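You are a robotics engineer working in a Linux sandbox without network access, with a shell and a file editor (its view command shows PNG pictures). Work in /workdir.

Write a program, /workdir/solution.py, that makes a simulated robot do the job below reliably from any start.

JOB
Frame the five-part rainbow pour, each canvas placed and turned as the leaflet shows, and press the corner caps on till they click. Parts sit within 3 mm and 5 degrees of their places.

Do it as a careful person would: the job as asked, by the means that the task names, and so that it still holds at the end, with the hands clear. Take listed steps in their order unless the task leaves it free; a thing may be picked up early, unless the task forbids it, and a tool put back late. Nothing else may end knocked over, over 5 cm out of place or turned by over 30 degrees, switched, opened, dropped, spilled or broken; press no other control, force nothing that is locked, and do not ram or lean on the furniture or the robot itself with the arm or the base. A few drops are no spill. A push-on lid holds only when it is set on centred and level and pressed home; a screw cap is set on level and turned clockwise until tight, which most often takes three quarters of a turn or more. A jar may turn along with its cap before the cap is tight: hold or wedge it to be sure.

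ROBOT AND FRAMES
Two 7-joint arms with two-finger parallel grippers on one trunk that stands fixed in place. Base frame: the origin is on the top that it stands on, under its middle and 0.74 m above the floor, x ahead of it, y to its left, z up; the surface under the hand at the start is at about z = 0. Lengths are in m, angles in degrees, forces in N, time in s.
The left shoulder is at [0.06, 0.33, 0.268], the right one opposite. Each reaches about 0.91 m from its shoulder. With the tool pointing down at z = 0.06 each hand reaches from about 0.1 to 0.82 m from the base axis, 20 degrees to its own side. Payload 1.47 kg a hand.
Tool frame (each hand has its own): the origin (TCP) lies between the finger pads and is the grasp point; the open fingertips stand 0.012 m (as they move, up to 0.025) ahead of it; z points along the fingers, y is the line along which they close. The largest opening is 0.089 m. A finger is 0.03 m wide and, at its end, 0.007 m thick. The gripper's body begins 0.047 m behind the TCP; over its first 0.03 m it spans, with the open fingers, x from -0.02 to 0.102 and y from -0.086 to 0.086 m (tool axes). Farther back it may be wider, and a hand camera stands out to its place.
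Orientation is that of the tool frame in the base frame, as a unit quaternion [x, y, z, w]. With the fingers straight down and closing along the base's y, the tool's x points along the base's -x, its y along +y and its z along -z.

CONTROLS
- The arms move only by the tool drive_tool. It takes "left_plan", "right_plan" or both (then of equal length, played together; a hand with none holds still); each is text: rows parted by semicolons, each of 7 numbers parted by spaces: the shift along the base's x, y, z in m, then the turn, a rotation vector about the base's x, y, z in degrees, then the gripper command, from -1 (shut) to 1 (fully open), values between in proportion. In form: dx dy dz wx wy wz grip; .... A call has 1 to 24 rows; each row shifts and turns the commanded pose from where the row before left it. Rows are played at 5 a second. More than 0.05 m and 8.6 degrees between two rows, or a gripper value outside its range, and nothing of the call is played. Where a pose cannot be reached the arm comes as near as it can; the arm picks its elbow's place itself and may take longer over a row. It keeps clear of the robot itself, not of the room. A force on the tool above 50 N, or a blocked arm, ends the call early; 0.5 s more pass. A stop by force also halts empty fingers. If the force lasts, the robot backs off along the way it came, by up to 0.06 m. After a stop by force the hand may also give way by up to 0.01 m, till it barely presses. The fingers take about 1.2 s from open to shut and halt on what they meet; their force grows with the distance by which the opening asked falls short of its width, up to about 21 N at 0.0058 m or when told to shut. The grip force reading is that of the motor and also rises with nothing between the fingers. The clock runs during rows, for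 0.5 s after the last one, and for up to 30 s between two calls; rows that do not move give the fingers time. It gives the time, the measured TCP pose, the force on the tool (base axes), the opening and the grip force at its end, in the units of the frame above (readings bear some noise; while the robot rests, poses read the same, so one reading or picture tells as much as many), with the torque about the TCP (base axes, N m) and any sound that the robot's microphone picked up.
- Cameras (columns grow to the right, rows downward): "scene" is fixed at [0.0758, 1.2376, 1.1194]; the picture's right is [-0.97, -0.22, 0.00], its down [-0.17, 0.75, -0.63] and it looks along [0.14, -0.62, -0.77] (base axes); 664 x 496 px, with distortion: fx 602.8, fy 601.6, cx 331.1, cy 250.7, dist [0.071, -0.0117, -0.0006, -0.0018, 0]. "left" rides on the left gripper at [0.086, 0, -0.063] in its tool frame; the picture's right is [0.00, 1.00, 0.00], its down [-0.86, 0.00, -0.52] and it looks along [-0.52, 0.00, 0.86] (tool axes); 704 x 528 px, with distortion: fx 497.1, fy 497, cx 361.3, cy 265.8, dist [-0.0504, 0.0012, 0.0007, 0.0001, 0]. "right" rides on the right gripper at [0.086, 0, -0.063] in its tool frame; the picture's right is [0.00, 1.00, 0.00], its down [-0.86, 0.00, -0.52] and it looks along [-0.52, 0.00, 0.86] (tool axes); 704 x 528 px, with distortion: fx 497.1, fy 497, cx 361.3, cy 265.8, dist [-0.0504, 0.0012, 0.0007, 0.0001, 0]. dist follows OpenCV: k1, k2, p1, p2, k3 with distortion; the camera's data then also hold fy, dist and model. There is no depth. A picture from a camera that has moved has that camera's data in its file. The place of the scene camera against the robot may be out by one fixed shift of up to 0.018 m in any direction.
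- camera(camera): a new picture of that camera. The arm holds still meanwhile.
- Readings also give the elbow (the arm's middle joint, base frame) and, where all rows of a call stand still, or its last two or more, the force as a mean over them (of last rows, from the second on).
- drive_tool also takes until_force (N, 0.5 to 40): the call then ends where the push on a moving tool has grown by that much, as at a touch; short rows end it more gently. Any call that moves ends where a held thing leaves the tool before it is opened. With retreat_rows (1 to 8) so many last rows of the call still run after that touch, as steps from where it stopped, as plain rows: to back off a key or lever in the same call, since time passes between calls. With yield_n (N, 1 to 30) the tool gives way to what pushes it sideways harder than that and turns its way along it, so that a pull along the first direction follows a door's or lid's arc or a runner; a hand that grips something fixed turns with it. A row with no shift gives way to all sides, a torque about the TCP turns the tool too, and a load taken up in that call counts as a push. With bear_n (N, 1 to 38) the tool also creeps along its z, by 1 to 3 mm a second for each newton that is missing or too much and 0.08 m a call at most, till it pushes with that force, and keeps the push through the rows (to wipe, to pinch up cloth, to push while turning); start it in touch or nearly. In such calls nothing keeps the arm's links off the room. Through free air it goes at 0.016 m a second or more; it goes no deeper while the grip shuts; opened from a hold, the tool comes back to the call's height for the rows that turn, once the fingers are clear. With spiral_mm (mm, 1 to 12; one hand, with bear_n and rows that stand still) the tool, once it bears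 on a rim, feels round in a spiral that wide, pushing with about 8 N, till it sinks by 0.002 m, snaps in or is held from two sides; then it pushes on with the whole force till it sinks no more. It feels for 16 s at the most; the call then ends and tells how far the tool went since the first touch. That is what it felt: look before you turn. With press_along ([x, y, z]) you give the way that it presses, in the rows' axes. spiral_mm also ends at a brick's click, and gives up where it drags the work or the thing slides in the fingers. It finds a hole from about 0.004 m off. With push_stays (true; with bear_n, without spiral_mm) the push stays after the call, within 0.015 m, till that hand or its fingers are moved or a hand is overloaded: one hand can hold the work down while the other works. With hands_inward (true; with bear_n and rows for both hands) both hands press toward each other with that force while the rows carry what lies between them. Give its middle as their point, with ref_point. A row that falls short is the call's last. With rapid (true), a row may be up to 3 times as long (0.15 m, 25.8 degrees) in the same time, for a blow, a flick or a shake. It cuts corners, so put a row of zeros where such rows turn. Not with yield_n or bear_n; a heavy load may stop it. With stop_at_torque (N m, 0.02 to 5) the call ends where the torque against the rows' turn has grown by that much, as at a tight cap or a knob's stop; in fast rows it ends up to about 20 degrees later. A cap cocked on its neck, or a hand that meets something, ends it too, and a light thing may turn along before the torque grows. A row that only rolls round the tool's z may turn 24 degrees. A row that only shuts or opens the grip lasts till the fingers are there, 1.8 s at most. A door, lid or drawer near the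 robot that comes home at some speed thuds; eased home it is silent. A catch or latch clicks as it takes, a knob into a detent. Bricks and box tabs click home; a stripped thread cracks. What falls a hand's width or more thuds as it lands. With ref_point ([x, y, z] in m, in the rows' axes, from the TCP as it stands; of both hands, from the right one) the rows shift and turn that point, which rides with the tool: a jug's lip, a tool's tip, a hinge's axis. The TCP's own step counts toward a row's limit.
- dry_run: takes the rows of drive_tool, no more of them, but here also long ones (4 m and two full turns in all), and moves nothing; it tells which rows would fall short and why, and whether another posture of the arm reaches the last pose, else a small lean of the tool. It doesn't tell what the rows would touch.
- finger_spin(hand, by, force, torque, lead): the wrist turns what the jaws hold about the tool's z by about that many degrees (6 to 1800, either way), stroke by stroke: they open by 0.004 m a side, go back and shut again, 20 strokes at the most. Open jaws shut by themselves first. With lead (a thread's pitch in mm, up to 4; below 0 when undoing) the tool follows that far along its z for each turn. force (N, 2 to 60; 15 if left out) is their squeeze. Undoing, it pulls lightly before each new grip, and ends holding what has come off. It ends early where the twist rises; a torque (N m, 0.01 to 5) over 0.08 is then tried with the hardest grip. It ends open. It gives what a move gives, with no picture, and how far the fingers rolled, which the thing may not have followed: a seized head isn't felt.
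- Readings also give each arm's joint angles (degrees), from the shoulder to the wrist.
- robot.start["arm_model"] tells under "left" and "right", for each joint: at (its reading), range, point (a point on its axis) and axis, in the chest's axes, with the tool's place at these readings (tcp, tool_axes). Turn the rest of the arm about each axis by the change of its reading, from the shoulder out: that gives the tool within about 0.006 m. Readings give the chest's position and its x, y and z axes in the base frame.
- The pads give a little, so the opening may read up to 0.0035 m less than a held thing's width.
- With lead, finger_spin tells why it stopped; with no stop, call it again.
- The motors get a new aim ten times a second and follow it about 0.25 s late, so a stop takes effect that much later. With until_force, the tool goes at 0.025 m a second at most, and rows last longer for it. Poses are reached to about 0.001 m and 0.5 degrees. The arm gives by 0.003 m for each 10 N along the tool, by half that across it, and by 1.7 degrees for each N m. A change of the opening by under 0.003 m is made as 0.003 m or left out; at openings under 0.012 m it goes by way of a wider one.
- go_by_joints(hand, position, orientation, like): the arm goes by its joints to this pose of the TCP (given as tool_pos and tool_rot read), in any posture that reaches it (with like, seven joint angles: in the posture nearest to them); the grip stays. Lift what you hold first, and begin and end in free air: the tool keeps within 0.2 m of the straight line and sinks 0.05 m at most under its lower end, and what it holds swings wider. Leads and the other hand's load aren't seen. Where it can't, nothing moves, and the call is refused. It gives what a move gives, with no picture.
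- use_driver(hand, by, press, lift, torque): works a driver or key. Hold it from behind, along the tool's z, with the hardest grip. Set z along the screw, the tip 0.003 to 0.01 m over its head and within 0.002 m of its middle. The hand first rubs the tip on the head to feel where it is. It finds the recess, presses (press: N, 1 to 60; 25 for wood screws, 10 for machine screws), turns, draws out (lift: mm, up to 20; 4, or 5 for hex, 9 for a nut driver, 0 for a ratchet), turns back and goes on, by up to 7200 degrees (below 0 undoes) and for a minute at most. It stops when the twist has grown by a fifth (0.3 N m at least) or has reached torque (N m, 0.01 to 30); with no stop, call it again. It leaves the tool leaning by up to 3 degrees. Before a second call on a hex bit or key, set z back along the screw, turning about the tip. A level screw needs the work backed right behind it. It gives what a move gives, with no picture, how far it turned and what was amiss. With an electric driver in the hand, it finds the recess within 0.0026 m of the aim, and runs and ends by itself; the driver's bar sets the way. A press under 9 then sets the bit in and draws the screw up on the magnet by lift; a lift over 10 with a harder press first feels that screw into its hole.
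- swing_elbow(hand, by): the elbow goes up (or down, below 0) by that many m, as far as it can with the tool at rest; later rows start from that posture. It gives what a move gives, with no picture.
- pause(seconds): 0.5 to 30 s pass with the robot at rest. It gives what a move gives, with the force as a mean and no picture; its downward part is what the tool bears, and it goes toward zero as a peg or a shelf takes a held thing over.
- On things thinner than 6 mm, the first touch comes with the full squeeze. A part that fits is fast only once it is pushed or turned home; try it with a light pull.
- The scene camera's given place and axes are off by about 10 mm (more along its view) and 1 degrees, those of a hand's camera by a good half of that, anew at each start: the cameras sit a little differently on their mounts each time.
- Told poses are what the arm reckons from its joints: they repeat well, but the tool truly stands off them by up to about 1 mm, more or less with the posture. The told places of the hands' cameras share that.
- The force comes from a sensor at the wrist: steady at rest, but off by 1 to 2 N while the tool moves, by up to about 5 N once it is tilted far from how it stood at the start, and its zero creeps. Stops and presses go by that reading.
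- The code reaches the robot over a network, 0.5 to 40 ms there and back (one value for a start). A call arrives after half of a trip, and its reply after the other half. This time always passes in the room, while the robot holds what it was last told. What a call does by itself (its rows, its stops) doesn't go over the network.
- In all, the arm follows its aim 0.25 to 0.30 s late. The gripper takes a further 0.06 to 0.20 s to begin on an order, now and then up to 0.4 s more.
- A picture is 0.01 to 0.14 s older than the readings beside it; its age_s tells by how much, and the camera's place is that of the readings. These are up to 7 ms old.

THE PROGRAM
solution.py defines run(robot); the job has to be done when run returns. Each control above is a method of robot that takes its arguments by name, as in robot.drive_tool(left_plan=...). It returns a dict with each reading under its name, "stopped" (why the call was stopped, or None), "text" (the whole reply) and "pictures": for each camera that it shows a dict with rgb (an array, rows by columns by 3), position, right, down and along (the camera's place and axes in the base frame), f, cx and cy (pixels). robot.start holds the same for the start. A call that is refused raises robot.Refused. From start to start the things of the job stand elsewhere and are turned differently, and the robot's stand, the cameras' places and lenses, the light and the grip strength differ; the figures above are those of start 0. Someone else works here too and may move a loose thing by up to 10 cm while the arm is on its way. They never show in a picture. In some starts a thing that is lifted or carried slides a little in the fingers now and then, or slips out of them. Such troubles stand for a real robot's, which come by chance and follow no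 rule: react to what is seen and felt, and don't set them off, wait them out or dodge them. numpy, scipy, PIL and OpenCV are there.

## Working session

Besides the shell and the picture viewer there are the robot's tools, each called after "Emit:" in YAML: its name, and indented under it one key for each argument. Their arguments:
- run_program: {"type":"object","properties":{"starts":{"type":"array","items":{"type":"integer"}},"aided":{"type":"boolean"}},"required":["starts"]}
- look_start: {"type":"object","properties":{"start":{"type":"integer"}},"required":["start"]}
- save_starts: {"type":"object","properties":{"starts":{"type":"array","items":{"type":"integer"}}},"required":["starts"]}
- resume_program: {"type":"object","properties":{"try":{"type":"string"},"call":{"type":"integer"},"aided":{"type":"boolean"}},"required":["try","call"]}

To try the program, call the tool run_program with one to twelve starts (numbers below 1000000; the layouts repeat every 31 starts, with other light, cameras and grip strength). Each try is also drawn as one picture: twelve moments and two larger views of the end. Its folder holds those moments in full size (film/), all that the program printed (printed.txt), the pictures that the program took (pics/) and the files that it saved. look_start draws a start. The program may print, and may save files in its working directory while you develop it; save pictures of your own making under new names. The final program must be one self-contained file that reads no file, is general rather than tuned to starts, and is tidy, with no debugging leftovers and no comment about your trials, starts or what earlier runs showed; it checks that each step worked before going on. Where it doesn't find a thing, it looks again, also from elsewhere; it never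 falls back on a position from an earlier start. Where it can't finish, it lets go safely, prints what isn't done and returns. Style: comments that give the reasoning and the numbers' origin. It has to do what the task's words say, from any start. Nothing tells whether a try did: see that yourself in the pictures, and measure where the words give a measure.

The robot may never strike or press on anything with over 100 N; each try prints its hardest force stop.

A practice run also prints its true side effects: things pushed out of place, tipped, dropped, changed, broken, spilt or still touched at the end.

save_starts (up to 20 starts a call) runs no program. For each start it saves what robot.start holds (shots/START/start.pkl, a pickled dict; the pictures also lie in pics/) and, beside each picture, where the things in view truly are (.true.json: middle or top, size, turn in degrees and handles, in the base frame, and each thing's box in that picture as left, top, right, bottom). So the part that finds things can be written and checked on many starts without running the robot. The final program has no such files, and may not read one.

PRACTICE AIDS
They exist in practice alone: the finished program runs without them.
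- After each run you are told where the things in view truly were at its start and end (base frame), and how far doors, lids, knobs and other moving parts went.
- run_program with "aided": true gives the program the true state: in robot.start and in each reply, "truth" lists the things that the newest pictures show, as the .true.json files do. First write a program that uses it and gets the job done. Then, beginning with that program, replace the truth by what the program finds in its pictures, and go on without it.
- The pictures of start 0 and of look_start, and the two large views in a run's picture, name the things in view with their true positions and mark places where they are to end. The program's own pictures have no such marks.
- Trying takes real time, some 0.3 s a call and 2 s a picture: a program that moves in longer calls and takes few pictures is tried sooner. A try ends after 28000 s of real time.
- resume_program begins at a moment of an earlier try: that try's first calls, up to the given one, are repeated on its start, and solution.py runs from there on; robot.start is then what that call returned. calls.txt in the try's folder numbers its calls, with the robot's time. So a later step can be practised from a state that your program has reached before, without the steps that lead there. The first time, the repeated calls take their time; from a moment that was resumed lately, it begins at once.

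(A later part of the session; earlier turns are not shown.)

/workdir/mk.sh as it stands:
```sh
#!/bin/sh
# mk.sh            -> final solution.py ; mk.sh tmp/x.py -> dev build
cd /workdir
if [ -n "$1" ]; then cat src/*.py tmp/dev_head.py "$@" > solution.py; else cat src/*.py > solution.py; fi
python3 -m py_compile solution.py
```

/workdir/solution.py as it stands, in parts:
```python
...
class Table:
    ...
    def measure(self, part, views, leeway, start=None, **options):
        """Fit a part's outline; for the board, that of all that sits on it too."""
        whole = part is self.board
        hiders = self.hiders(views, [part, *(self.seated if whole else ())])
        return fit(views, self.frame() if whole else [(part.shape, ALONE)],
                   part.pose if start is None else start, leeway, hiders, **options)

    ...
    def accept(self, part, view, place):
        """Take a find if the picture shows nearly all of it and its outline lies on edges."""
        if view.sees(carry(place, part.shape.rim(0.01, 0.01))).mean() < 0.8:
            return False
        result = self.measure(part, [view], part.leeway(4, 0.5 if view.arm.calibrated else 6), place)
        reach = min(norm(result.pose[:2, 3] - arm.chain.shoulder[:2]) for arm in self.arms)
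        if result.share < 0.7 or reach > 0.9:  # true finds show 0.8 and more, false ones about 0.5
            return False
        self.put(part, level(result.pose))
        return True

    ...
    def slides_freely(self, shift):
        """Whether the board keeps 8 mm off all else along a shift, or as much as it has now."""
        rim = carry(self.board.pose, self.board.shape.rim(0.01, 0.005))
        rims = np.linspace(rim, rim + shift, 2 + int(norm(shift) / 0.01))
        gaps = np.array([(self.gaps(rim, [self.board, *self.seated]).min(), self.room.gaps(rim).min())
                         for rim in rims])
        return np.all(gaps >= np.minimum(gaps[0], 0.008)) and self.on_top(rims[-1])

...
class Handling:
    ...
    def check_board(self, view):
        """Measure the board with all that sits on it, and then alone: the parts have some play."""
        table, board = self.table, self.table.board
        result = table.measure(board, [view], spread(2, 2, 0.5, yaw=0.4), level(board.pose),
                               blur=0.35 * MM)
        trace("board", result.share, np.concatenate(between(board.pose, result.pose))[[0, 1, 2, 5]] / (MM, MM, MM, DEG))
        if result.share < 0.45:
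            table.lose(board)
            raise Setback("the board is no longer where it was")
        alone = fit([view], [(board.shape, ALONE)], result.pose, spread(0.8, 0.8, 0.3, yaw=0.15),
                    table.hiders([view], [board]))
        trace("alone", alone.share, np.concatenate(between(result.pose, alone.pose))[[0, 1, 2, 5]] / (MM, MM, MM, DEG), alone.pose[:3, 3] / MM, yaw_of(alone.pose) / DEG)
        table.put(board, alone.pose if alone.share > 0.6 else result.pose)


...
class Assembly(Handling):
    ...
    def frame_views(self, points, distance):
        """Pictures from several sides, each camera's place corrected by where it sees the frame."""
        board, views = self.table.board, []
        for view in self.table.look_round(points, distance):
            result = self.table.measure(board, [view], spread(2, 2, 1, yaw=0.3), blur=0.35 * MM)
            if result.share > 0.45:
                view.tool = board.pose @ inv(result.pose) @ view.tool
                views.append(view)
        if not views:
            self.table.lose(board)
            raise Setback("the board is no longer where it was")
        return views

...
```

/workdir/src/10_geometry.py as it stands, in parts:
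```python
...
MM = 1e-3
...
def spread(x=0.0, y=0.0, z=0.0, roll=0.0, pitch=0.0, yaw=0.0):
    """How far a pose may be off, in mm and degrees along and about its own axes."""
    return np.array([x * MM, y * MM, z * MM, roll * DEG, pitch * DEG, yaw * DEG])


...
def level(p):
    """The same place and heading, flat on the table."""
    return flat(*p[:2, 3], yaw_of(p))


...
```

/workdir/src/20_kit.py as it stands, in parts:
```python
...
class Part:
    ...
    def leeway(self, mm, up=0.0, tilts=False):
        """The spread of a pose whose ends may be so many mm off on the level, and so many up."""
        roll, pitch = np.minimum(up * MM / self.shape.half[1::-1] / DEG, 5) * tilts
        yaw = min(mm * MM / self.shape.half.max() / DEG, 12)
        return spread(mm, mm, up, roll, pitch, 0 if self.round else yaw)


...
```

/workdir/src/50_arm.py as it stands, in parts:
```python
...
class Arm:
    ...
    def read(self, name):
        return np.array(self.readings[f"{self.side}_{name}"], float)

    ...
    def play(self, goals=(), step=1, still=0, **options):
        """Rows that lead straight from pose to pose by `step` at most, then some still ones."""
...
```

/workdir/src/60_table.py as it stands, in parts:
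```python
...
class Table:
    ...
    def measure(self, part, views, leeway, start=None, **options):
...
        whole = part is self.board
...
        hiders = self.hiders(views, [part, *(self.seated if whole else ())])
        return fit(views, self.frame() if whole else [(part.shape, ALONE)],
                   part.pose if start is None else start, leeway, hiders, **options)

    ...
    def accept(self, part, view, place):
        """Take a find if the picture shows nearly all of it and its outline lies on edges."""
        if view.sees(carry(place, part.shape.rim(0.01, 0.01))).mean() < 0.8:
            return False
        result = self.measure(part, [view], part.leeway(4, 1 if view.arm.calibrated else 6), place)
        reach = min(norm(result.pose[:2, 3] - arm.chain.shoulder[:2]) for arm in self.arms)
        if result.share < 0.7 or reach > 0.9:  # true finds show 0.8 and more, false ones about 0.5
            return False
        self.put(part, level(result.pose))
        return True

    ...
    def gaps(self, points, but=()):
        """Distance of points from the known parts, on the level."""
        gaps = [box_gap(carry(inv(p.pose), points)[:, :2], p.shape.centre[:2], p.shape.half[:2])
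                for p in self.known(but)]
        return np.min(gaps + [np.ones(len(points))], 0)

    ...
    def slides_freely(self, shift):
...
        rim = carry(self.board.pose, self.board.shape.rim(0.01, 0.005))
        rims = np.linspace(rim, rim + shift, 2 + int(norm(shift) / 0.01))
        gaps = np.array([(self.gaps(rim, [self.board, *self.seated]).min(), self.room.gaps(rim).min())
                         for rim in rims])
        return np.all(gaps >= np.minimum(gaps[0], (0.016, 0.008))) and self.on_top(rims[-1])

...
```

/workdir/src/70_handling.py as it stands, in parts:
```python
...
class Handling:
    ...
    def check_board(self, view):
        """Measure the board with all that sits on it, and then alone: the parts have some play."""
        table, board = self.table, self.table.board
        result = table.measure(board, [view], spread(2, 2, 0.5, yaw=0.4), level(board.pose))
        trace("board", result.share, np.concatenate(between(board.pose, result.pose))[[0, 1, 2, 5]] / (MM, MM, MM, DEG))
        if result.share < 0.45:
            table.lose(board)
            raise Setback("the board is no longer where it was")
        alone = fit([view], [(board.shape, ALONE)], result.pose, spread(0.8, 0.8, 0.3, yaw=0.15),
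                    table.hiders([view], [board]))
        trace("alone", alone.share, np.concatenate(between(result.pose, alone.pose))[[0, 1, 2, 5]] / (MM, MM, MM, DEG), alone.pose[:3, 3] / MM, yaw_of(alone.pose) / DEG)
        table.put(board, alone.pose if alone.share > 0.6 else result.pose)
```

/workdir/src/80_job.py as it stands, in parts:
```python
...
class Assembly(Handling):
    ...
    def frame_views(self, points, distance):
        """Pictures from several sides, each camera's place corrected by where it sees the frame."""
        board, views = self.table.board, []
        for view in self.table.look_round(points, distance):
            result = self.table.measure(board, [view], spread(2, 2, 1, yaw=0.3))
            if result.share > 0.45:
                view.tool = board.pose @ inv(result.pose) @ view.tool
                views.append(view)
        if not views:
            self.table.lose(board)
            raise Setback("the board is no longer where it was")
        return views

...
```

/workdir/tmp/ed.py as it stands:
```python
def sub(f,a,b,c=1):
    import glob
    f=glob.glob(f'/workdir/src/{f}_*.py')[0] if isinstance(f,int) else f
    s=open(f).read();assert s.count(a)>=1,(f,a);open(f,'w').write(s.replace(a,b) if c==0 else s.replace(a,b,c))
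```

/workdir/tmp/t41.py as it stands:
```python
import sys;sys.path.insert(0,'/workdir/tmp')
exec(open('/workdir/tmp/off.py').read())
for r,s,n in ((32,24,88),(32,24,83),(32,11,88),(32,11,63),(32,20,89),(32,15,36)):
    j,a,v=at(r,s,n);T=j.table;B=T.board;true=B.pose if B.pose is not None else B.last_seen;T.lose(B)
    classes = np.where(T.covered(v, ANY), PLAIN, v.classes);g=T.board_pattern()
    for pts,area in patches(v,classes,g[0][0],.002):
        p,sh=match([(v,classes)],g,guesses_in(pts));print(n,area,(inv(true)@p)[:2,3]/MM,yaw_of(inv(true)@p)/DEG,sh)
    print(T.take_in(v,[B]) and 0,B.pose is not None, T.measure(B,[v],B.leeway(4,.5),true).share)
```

```bash
cd /workdir && python3 - <<'E'
exec(open('tmp/ed.py').read())
sub(60,'''        """Fit a part's outline; for the board, that of all that sits on it too."""
        whole = part is self.board
''','''        """Fit a part's outline; for the board, also that of all that sits on it, with its play."""
        whole = part is self.board
        if whole and self.seated:
            options["blur"] = 0.4 * MM
''')
sub(70,'''spread(2, 2, 0.5, yaw=0.4), level(board.pose),
                               blur=0.35 * MM)''','''spread(2, 2, 0.5, yaw=0.4), level(board.pose))''')
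sub(80,'spread(2, 2, 1, yaw=0.3), blur=0.35 * MM)','spread(2, 2, 1, yaw=0.3))')
sub(60,'''"""Whether the board keeps 8 mm off all else along a shift, or as much as it has now."""''','''"""Whether the board keeps a finger's room from other parts along a shift, and 8 mm from
        the robot and the leaflet, or as much as it has now."""''')
sub(60,'np.minimum(gaps[0], 0.008))','np.minimum(gaps[0], (0.016, 0.008)))')
sub(60,'part.leeway(4, 0.5 if view.arm.calibrated else 6)','part.leeway(4, 1 if view.arm.calibrated else 6)')
E
python3 tmp/t41.py | grep -c True; (python3 tmp/dry.py 20 > tmp/d0.txt 2>&1 & python3 tmp/dry.py 30 > tmp/d1.txt 2>&1; wait); sort -n tmp/d0.txt tmp/d1.txt | cut -c1-190; ./mk.sh tmp/e_job.py
cat > tmp/sum.sh <<'E'
#!/bin/sh
# sum.sh RUN : setbacks and specials of each start
for d in /workdir/runs/$(printf %03d $1)_start*; do echo "# ${d##*_}: pecks $(grep -c 'peck [1-9]' $d/log.txt) refused $(grep -c REFUSED $d/log.txt)"; grep -E "Setb|== (slide|turn|relay)|examined|Error|While|A view" $d/log.txt | sed 's/  */ /g;s/\[ /[/g;s/ \]/]/g;s/Setback: /! /;s/stopped (.* hand): //' | cut -c1-${2:-70} | uniq -c | sed 's/^ *1 //;s/^ *//' | head -${3:-10}; done
E
chmod +x tmp/sum.sh
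```

```text
5
20 cpu31/5 red c l3.5, flip, green r6.5, SLIDE l 10,-49, SLIDE r 30,0, long  l4.1, flip, short l3.7, press l3.2/0.0 r0.15, flip
30 cpu19/5 green l6.2, flip, SLIDE l 10,-19, long  l3.6, flip, press l3.3/0.0 r0.19, flip
```

Emit:
run_program:
  starts: [20,24,30,0]
  aided: true

```text
start 20: the program ran to its end; ended at 674 s after 475 calls; force stops 0; side effects: none; picture: runs/033_start20/film.png
truly, at the start (base frame, m): frame backboard middle [0.216, 0.277, 0.02], turned -91.0 degrees; red mini canvas middle [0.189, -0.05, 0.008], turned 104.0 degrees; yellow mini canvas middle [0.151, 0.74, 0.008], turned -123.0 degrees; green mini canvas middle [0.038, -0.122, 0.008], turned 115.0 degrees; blue mini canvas middle [0.242, 0.613, 0.008], turned -57.0 degrees; purple mini canvas middle [0.394, 0.521, 0.008], turned -19.0 degrees; long frame rail middle [0.359, 0.247, 0.01], turned -86.0 degrees; short frame rail middle [0.204, 0.52, 0.01], turned 7.0 degrees; long frame rail middle [0.417, 0.245, 0.01], turned -93.0 degrees; short frame rail middle [0.15, -0.244, 0.01], turned -4.0 degrees; corner cap middle [0.311, -0.001, 0.008], turned 154.0 degrees; corner cap middle [0.406, -0.004, 0.008], turned 150.0 degrees; corner cap middle [0.336, -0.117, 0.008], turned -44.0 degrees; corner cap middle [0.289, -0.048, 0.008], turned 40.0 degrees; frame leaflet middle [0.604, 0.196, 0.133], turned -78.0 degrees
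truly, at the end (base frame, m): frame backboard middle [0.251, 0.222, 0.02], turned -91.0 degrees; red mini canvas middle [0.254, 0.358, 0.019], turned -91.0 degrees; yellow mini canvas middle [0.252, 0.29, 0.019], turned -91.0 degrees; green mini canvas middle [0.251, 0.222, 0.019], turned -91.0 degrees; blue mini canvas middle [0.25, 0.154, 0.019], turned -91.0 degrees; purple mini canvas middle [0.248, 0.086, 0.019], turned -91.0 degrees; long frame rail middle [0.327, 0.22, 0.021], turned -91.0 degrees; short frame rail middle [0.247, 0.036, 0.021], turned -1.0 degrees; long frame rail middle [0.176, 0.224, 0.021], turned -91.0 degrees; short frame rail middle [0.255, 0.408, 0.021], turned -1.0 degrees; corner cap middle [0.173, 0.037, 0.039], turned 35.0 degrees; corner cap middle [0.323, 0.034, 0.039], turned -38.0 degrees; corner cap middle [0.18, 0.409, 0.039], turned 47.0 degrees; corner cap middle [0.33, 0.406, 0.039], turned 177.0 degrees
The frame is finished. cpu 55

start 24: the program ran to its end; ended at 648 s after 508 calls; force stops 0; side effects: none; picture: runs/033_start24/film.png
truly, at the start (base frame, m): frame backboard middle [0.18, 0.17, 0.02], turned -4.0 degrees; red mini canvas middle [0.288, -0.094, 0.008], turned -89.0 degrees; yellow mini canvas middle [0.182, 0.376, 0.008], turned -48.0 degrees; green mini canvas middle [0.304, -0.277, 0.008], turned -100.0 degrees; blue mini canvas middle [0.393, 0.494, 0.008], turned -86.0 degrees; purple mini canvas middle [0.4, 0.353, 0.008], turned 120.0 degrees; long frame rail middle [0.425, 0.082, 0.01], turned -89.0 degrees; short frame rail middle [0.179, 0.553, 0.01], turned -54.0 degrees; long frame rail middle [0.518, 0.199, 0.01], turned -90.0 degrees; short frame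 rail middle [0.478, -0.207, 0.01], turned -15.0 degrees; corner cap middle [0.475, -0.365, 0.008], turned -140.0 degrees; corner cap middle [0.481, -0.124, 0.008], turned 68.0 degrees; corner cap middle [0.416, -0.326, 0.008], turned -6.0 degrees; corner cap middle [0.041, -0.109, 0.008], turned 26.0 degrees; frame leaflet middle [0.697, 0.117, 0.133], turned -88.0 degrees
truly, at the end (base frame, m): frame backboard middle [0.3, 0.1, 0.02], turned -2.0 degrees; red mini canvas middle [0.165, 0.105, 0.019], turned -2.0 degrees; yellow mini canvas middle [0.233, 0.103, 0.019], turned -2.0 degrees; green mini canvas middle [0.301, 0.099, 0.019], turned -2.0 degrees; blue mini canvas middle [0.368, 0.096, 0.019], turned -2.0 degrees; purple mini canvas middle [0.436, 0.094, 0.019], turned -2.0 degrees; long frame rail middle [0.304, 0.174, 0.021], turned 178.0 degrees; short frame rail middle [0.115, 0.107, 0.021], turned 88.0 degrees; long frame rail middle [0.298, 0.024, 0.021], turned -2.0 degrees; short frame rail middle [0.487, 0.091, 0.021], turned -92.0 degrees; corner cap middle [0.475, -0.365, 0.008], turned -140.0 degrees; corner cap middle [0.481, -0.124, 0.008], turned 68.0 degrees; corner cap middle [0.416, -0.326, 0.008], turned -6.0 degrees
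Setback: the rows must be a list of 1 to 24 entries
Setback: the rows must be a list of 1 to 24 entries
Setback: the rows must be a list of 1 to 24 entries
Setback: the rows must be a list of 1 to 24 entries
Setback: the rows must be a list of 1 to 24 entries
Not done: cap, cap, cap, cap cpu 52

start 30: the program ran to its end; ended at 604 s after 448 calls; force stops 0; side effects: none; picture: runs/033_start30/film.png
truly, at the start (base frame, m): frame backboard middle [0.258, 0.291, 0.02], turned -93.0 degrees; red mini canvas middle [0.28, -0.037, 0.008], turned -109.0 degrees; yellow mini canvas middle [0.162, 0.608, 0.008], turned -62.0 degrees; green mini canvas middle [0.125, 0.002, 0.008], turned 149.0 degrees; blue mini canvas middle [0.294, 0.726, 0.008], turned -73.0 degrees; purple mini canvas middle [0.445, 0.595, 0.008], turned -97.0 degrees; long frame rail middle [0.385, 0.253, 0.01], turned -92.0 degrees; short frame rail middle [0.17, 0.524, 0.01], turned -1.0 degrees; long frame rail middle [0.446, 0.35, 0.01], turned 94.0 degrees; short frame rail middle [0.267, -0.301, 0.01], turned -171.0 degrees; corner cap middle [0.321, -0.145, 0.008], turned -127.0 degrees; corner cap middle [0.224, 0.051, 0.008], turned 22.0 degrees; corner cap middle [0.51, -0.137, 0.008], turned 15.0 degrees; corner cap middle [0.194, -0.143, 0.008], turned 168.0 degrees; frame leaflet middle [0.625, 0.342, 0.133], turned -92.0 degrees; masking tape middle [0.67, -0.31, 0.013], turned -70.0 degrees
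truly, at the end (base frame, m): frame backboard middle [0.268, 0.272, 0.02], turned -93.0 degrees; red mini canvas middle [0.275, 0.407, 0.019], turned -93.0 degrees; yellow mini canvas middle [0.271, 0.339, 0.019], turned -93.0 degrees; green mini canvas middle [0.268, 0.271, 0.019], turned -93.0 degrees; blue mini canvas middle [0.264, 0.204, 0.019], turned -93.0 degrees; purple mini canvas middle [0.262, 0.136, 0.019], turned -93.0 degrees; long frame rail middle [0.193, 0.275, 0.021], turned 87.0 degrees; short frame rail middle [0.259, 0.086, 0.021], turned -3.0 degrees; long frame rail middle [0.343, 0.267, 0.021], turned -93.0 degrees; short frame rail middle [0.277, 0.458, 0.021], turned 177.0 degrees; corner cap middle [0.202, 0.461, 0.039], turned -178.0 degrees; corner cap middle [0.352, 0.454, 0.039], turned 3.0 degrees; corner cap middle [0.334, 0.082, 0.039], turned -45.0 degrees; corner cap middle [0.184, 0.089, 0.039], turned 57.0 degrees
The frame is finished. cpu 44

start 0: the program ran to its end; ended at 686 s after 500 calls; force stops 0; side effects: none; picture: runs/033_start0/film.png
truly, at the start (base frame, m): frame backboard middle [0.314, 0.348, 0.02], turned -92.0 degrees; red mini canvas middle [0.384, -0.228, 0.008], turned -111.0 degrees; yellow mini canvas middle [0.277, 0.618, 0.008], turned -114.0 degrees; green mini canvas middle [0.53, -0.106, 0.008], turned 5.0 degrees; blue mini canvas middle [0.189, 0.76, 0.008], turned -28.0 degrees; purple mini canvas middle [0.477, 0.656, 0.008], turned 180.0 degrees; long frame rail middle [0.466, 0.331, 0.01], turned -91.0 degrees; short frame rail middle [0.137, 0.478, 0.01], turned 103.0 degrees; long frame rail middle [0.504, 0.395, 0.01], turned -90.0 degrees; short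 frame rail middle [0.207, 0.024, 0.01], turned -10.0 degrees; corner cap middle [0.316, -0.135, 0.008], turned -27.0 degrees; corner cap middle [0.372, 0.093, 0.008], turned -117.0 degrees; corner cap middle [0.452, 0.022, 0.008], turned -63.0 degrees; masking tape middle [0.72, -0.26, 0.013], turned -70.0 degrees
truly, at the end (base frame, m): frame backboard middle [0.314, 0.348, 0.02], turned -92.0 degrees; red mini canvas middle [0.32, 0.484, 0.019], turned -92.0 degrees; yellow mini canvas middle [0.317, 0.416, 0.019], turned -92.0 degrees; green mini canvas middle [0.314, 0.348, 0.019], turned -92.0 degrees; blue mini canvas middle [0.312, 0.281, 0.019], turned -92.0 degrees; purple mini canvas middle [0.31, 0.213, 0.019], turned -92.0 degrees; long frame rail middle [0.389, 0.346, 0.021], turned -92.0 degrees; short frame rail middle [0.308, 0.163, 0.021], turned -2.0 degrees; long frame rail middle [0.239, 0.351, 0.021], turned -92.0 degrees; short frame rail middle [0.32, 0.535, 0.021], turned 178.0 degrees; corner cap middle [0.316, -0.135, 0.008], turned -27.0 degrees; corner cap middle [0.382, 0.16, 0.039], turned -114.0 degrees; corner cap middle [0.262, 0.076, 0.008], turned -180.0 degrees; corner cap middle [0.35, 0.612, 0.008], turned -156.0 degrees
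Setback: left arm: stopped (left hand): the held thing left the tool; the commanded pose is now the measured o
Setback: the fingers did not close on the short rail
Setback: left arm: stopped in row 4 (left hand): the held thing left the tool; the commanded pose is now the m
Setback: left arm: stopped (left hand): the held thing left the tool; the commanded pose is now the measured o
Not done: cap, cap, cap, cap cpu 55
```

```bash
cd /workdir && wc -l src/* && tmp/sum.sh 33 200 40
```

```text
   218 src/10_geometry.py
   105 src/20_kit.py
   303 src/30_body.py
   339 src/40_sight.py
   219 src/50_arm.py
   289 src/60_table.py
   267 src/70_handling.py
   353 src/80_job.py
  2093 total
# start0: pecks 0 refused 1
! left arm: the held thing left the tool; the commanded pose is now the measured one
v38 examined 0.93 0 [545.37 5.5 -0.02] -13.76 0.06
! the fingers did not close on the short rail
v67 examined 0.86 0 [174.35 399.86 -0.04] -76.50 0.23
! left arm: stopped in row 4 (left hand): the held thing left the tool; the commanded pose is now the measured one
v72 examined 0.96 0 [177.07 398.85 -0.26] -82.61 0.75
! left arm: the held thing left the tool; the commanded pose is now the measured one
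v89 examined 0.77 2 [428.64 579.63 0.7] 12.20 0.88
v89 == turn cap 2 left [0.35 0.6]
v95 examined 0.80 2 [348.34 598.16 0.45] -85.52 2.05
v95 == turn cap 2 left [0.35 0.6]
v101 examined 0.91 1 [350. 614.95 -0.97] 1.08 1.17
v101 == turn cap 1 left [0.35 0.6]
v107 examined 0.77 2 [349.46 613.25 -2.78] -88.52 0.31
v107 == turn cap 2 left [0.35 0.6]
v113 examined 0.89 1 [349.98 613.08 -0.55] -174.03 0.29
v113 == turn cap 1 left [0.35 0.6]
v119 examined 0.74 0 [350.67 612.31 0.63] -97.34 1.54
# start20: pecks 7 refused 1
v41 == slide left [20. -50. 0.] 1.40
v48 == slide right [20. -10. 0.] 0.50
# start24: pecks 57 refused 12
! the left camera's pictures of the board do not agree
! the fingers met something on their way down to the green canvas
v35 examined 0.98 0 [312.66 -220.18 -0.75] -100.38 1.30
v43 == relay yellow canvas left left [0.45 0.43]
! the long rail is no longer where it was
v57 examined 0.88 0 [517.43 198.61 -0.45] -89.56 0.53
v82 == slide right [130. -70. 0.] 0.00
! the rows must be a list of 1 to 24 entries
v83 == slide right [130. -70. 0.] 0.00
! the rows must be a list of 1 to 24 entries
v84 == slide right [130. -70. 0.] 0.00
! the rows must be a list of 1 to 24 entries
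v85 == slide right [130. -70. 0.] 0.00
! the rows must be a list of 1 to 24 entries
v86 == slide right [130. -70. 0.] 0.00
! the rows must be a list of 1 to 24 entries
v87 == slide right [130. -70. 0.] 0.00
! the rows must be a list of 1 to 24 entries
v88 == slide right [130. -70. 0.] 0.00
! the rows must be a list of 1 to 24 entries
v89 == slide right [130. -70. 0.] 0.00
! the rows must be a list of 1 to 24 entries
v90 == slide right [130. -70. 0.] 0.00
! the rows must be a list of 1 to 24 entries
v91 == slide right [130. -70. 0.] 0.00
! the rows must be a list of 1 to 24 entries
v92 == slide right [130. -70. 0.] 0.00
! the rows must be a list of 1 to 24 entries
v93 == slide right [130. -70. 0.] 0.00
! the rows must be a list of 1 to 24 entries
# start30: pecks 13 refused 2
v41 == slide left [10. -20. 0.] 0.90
```

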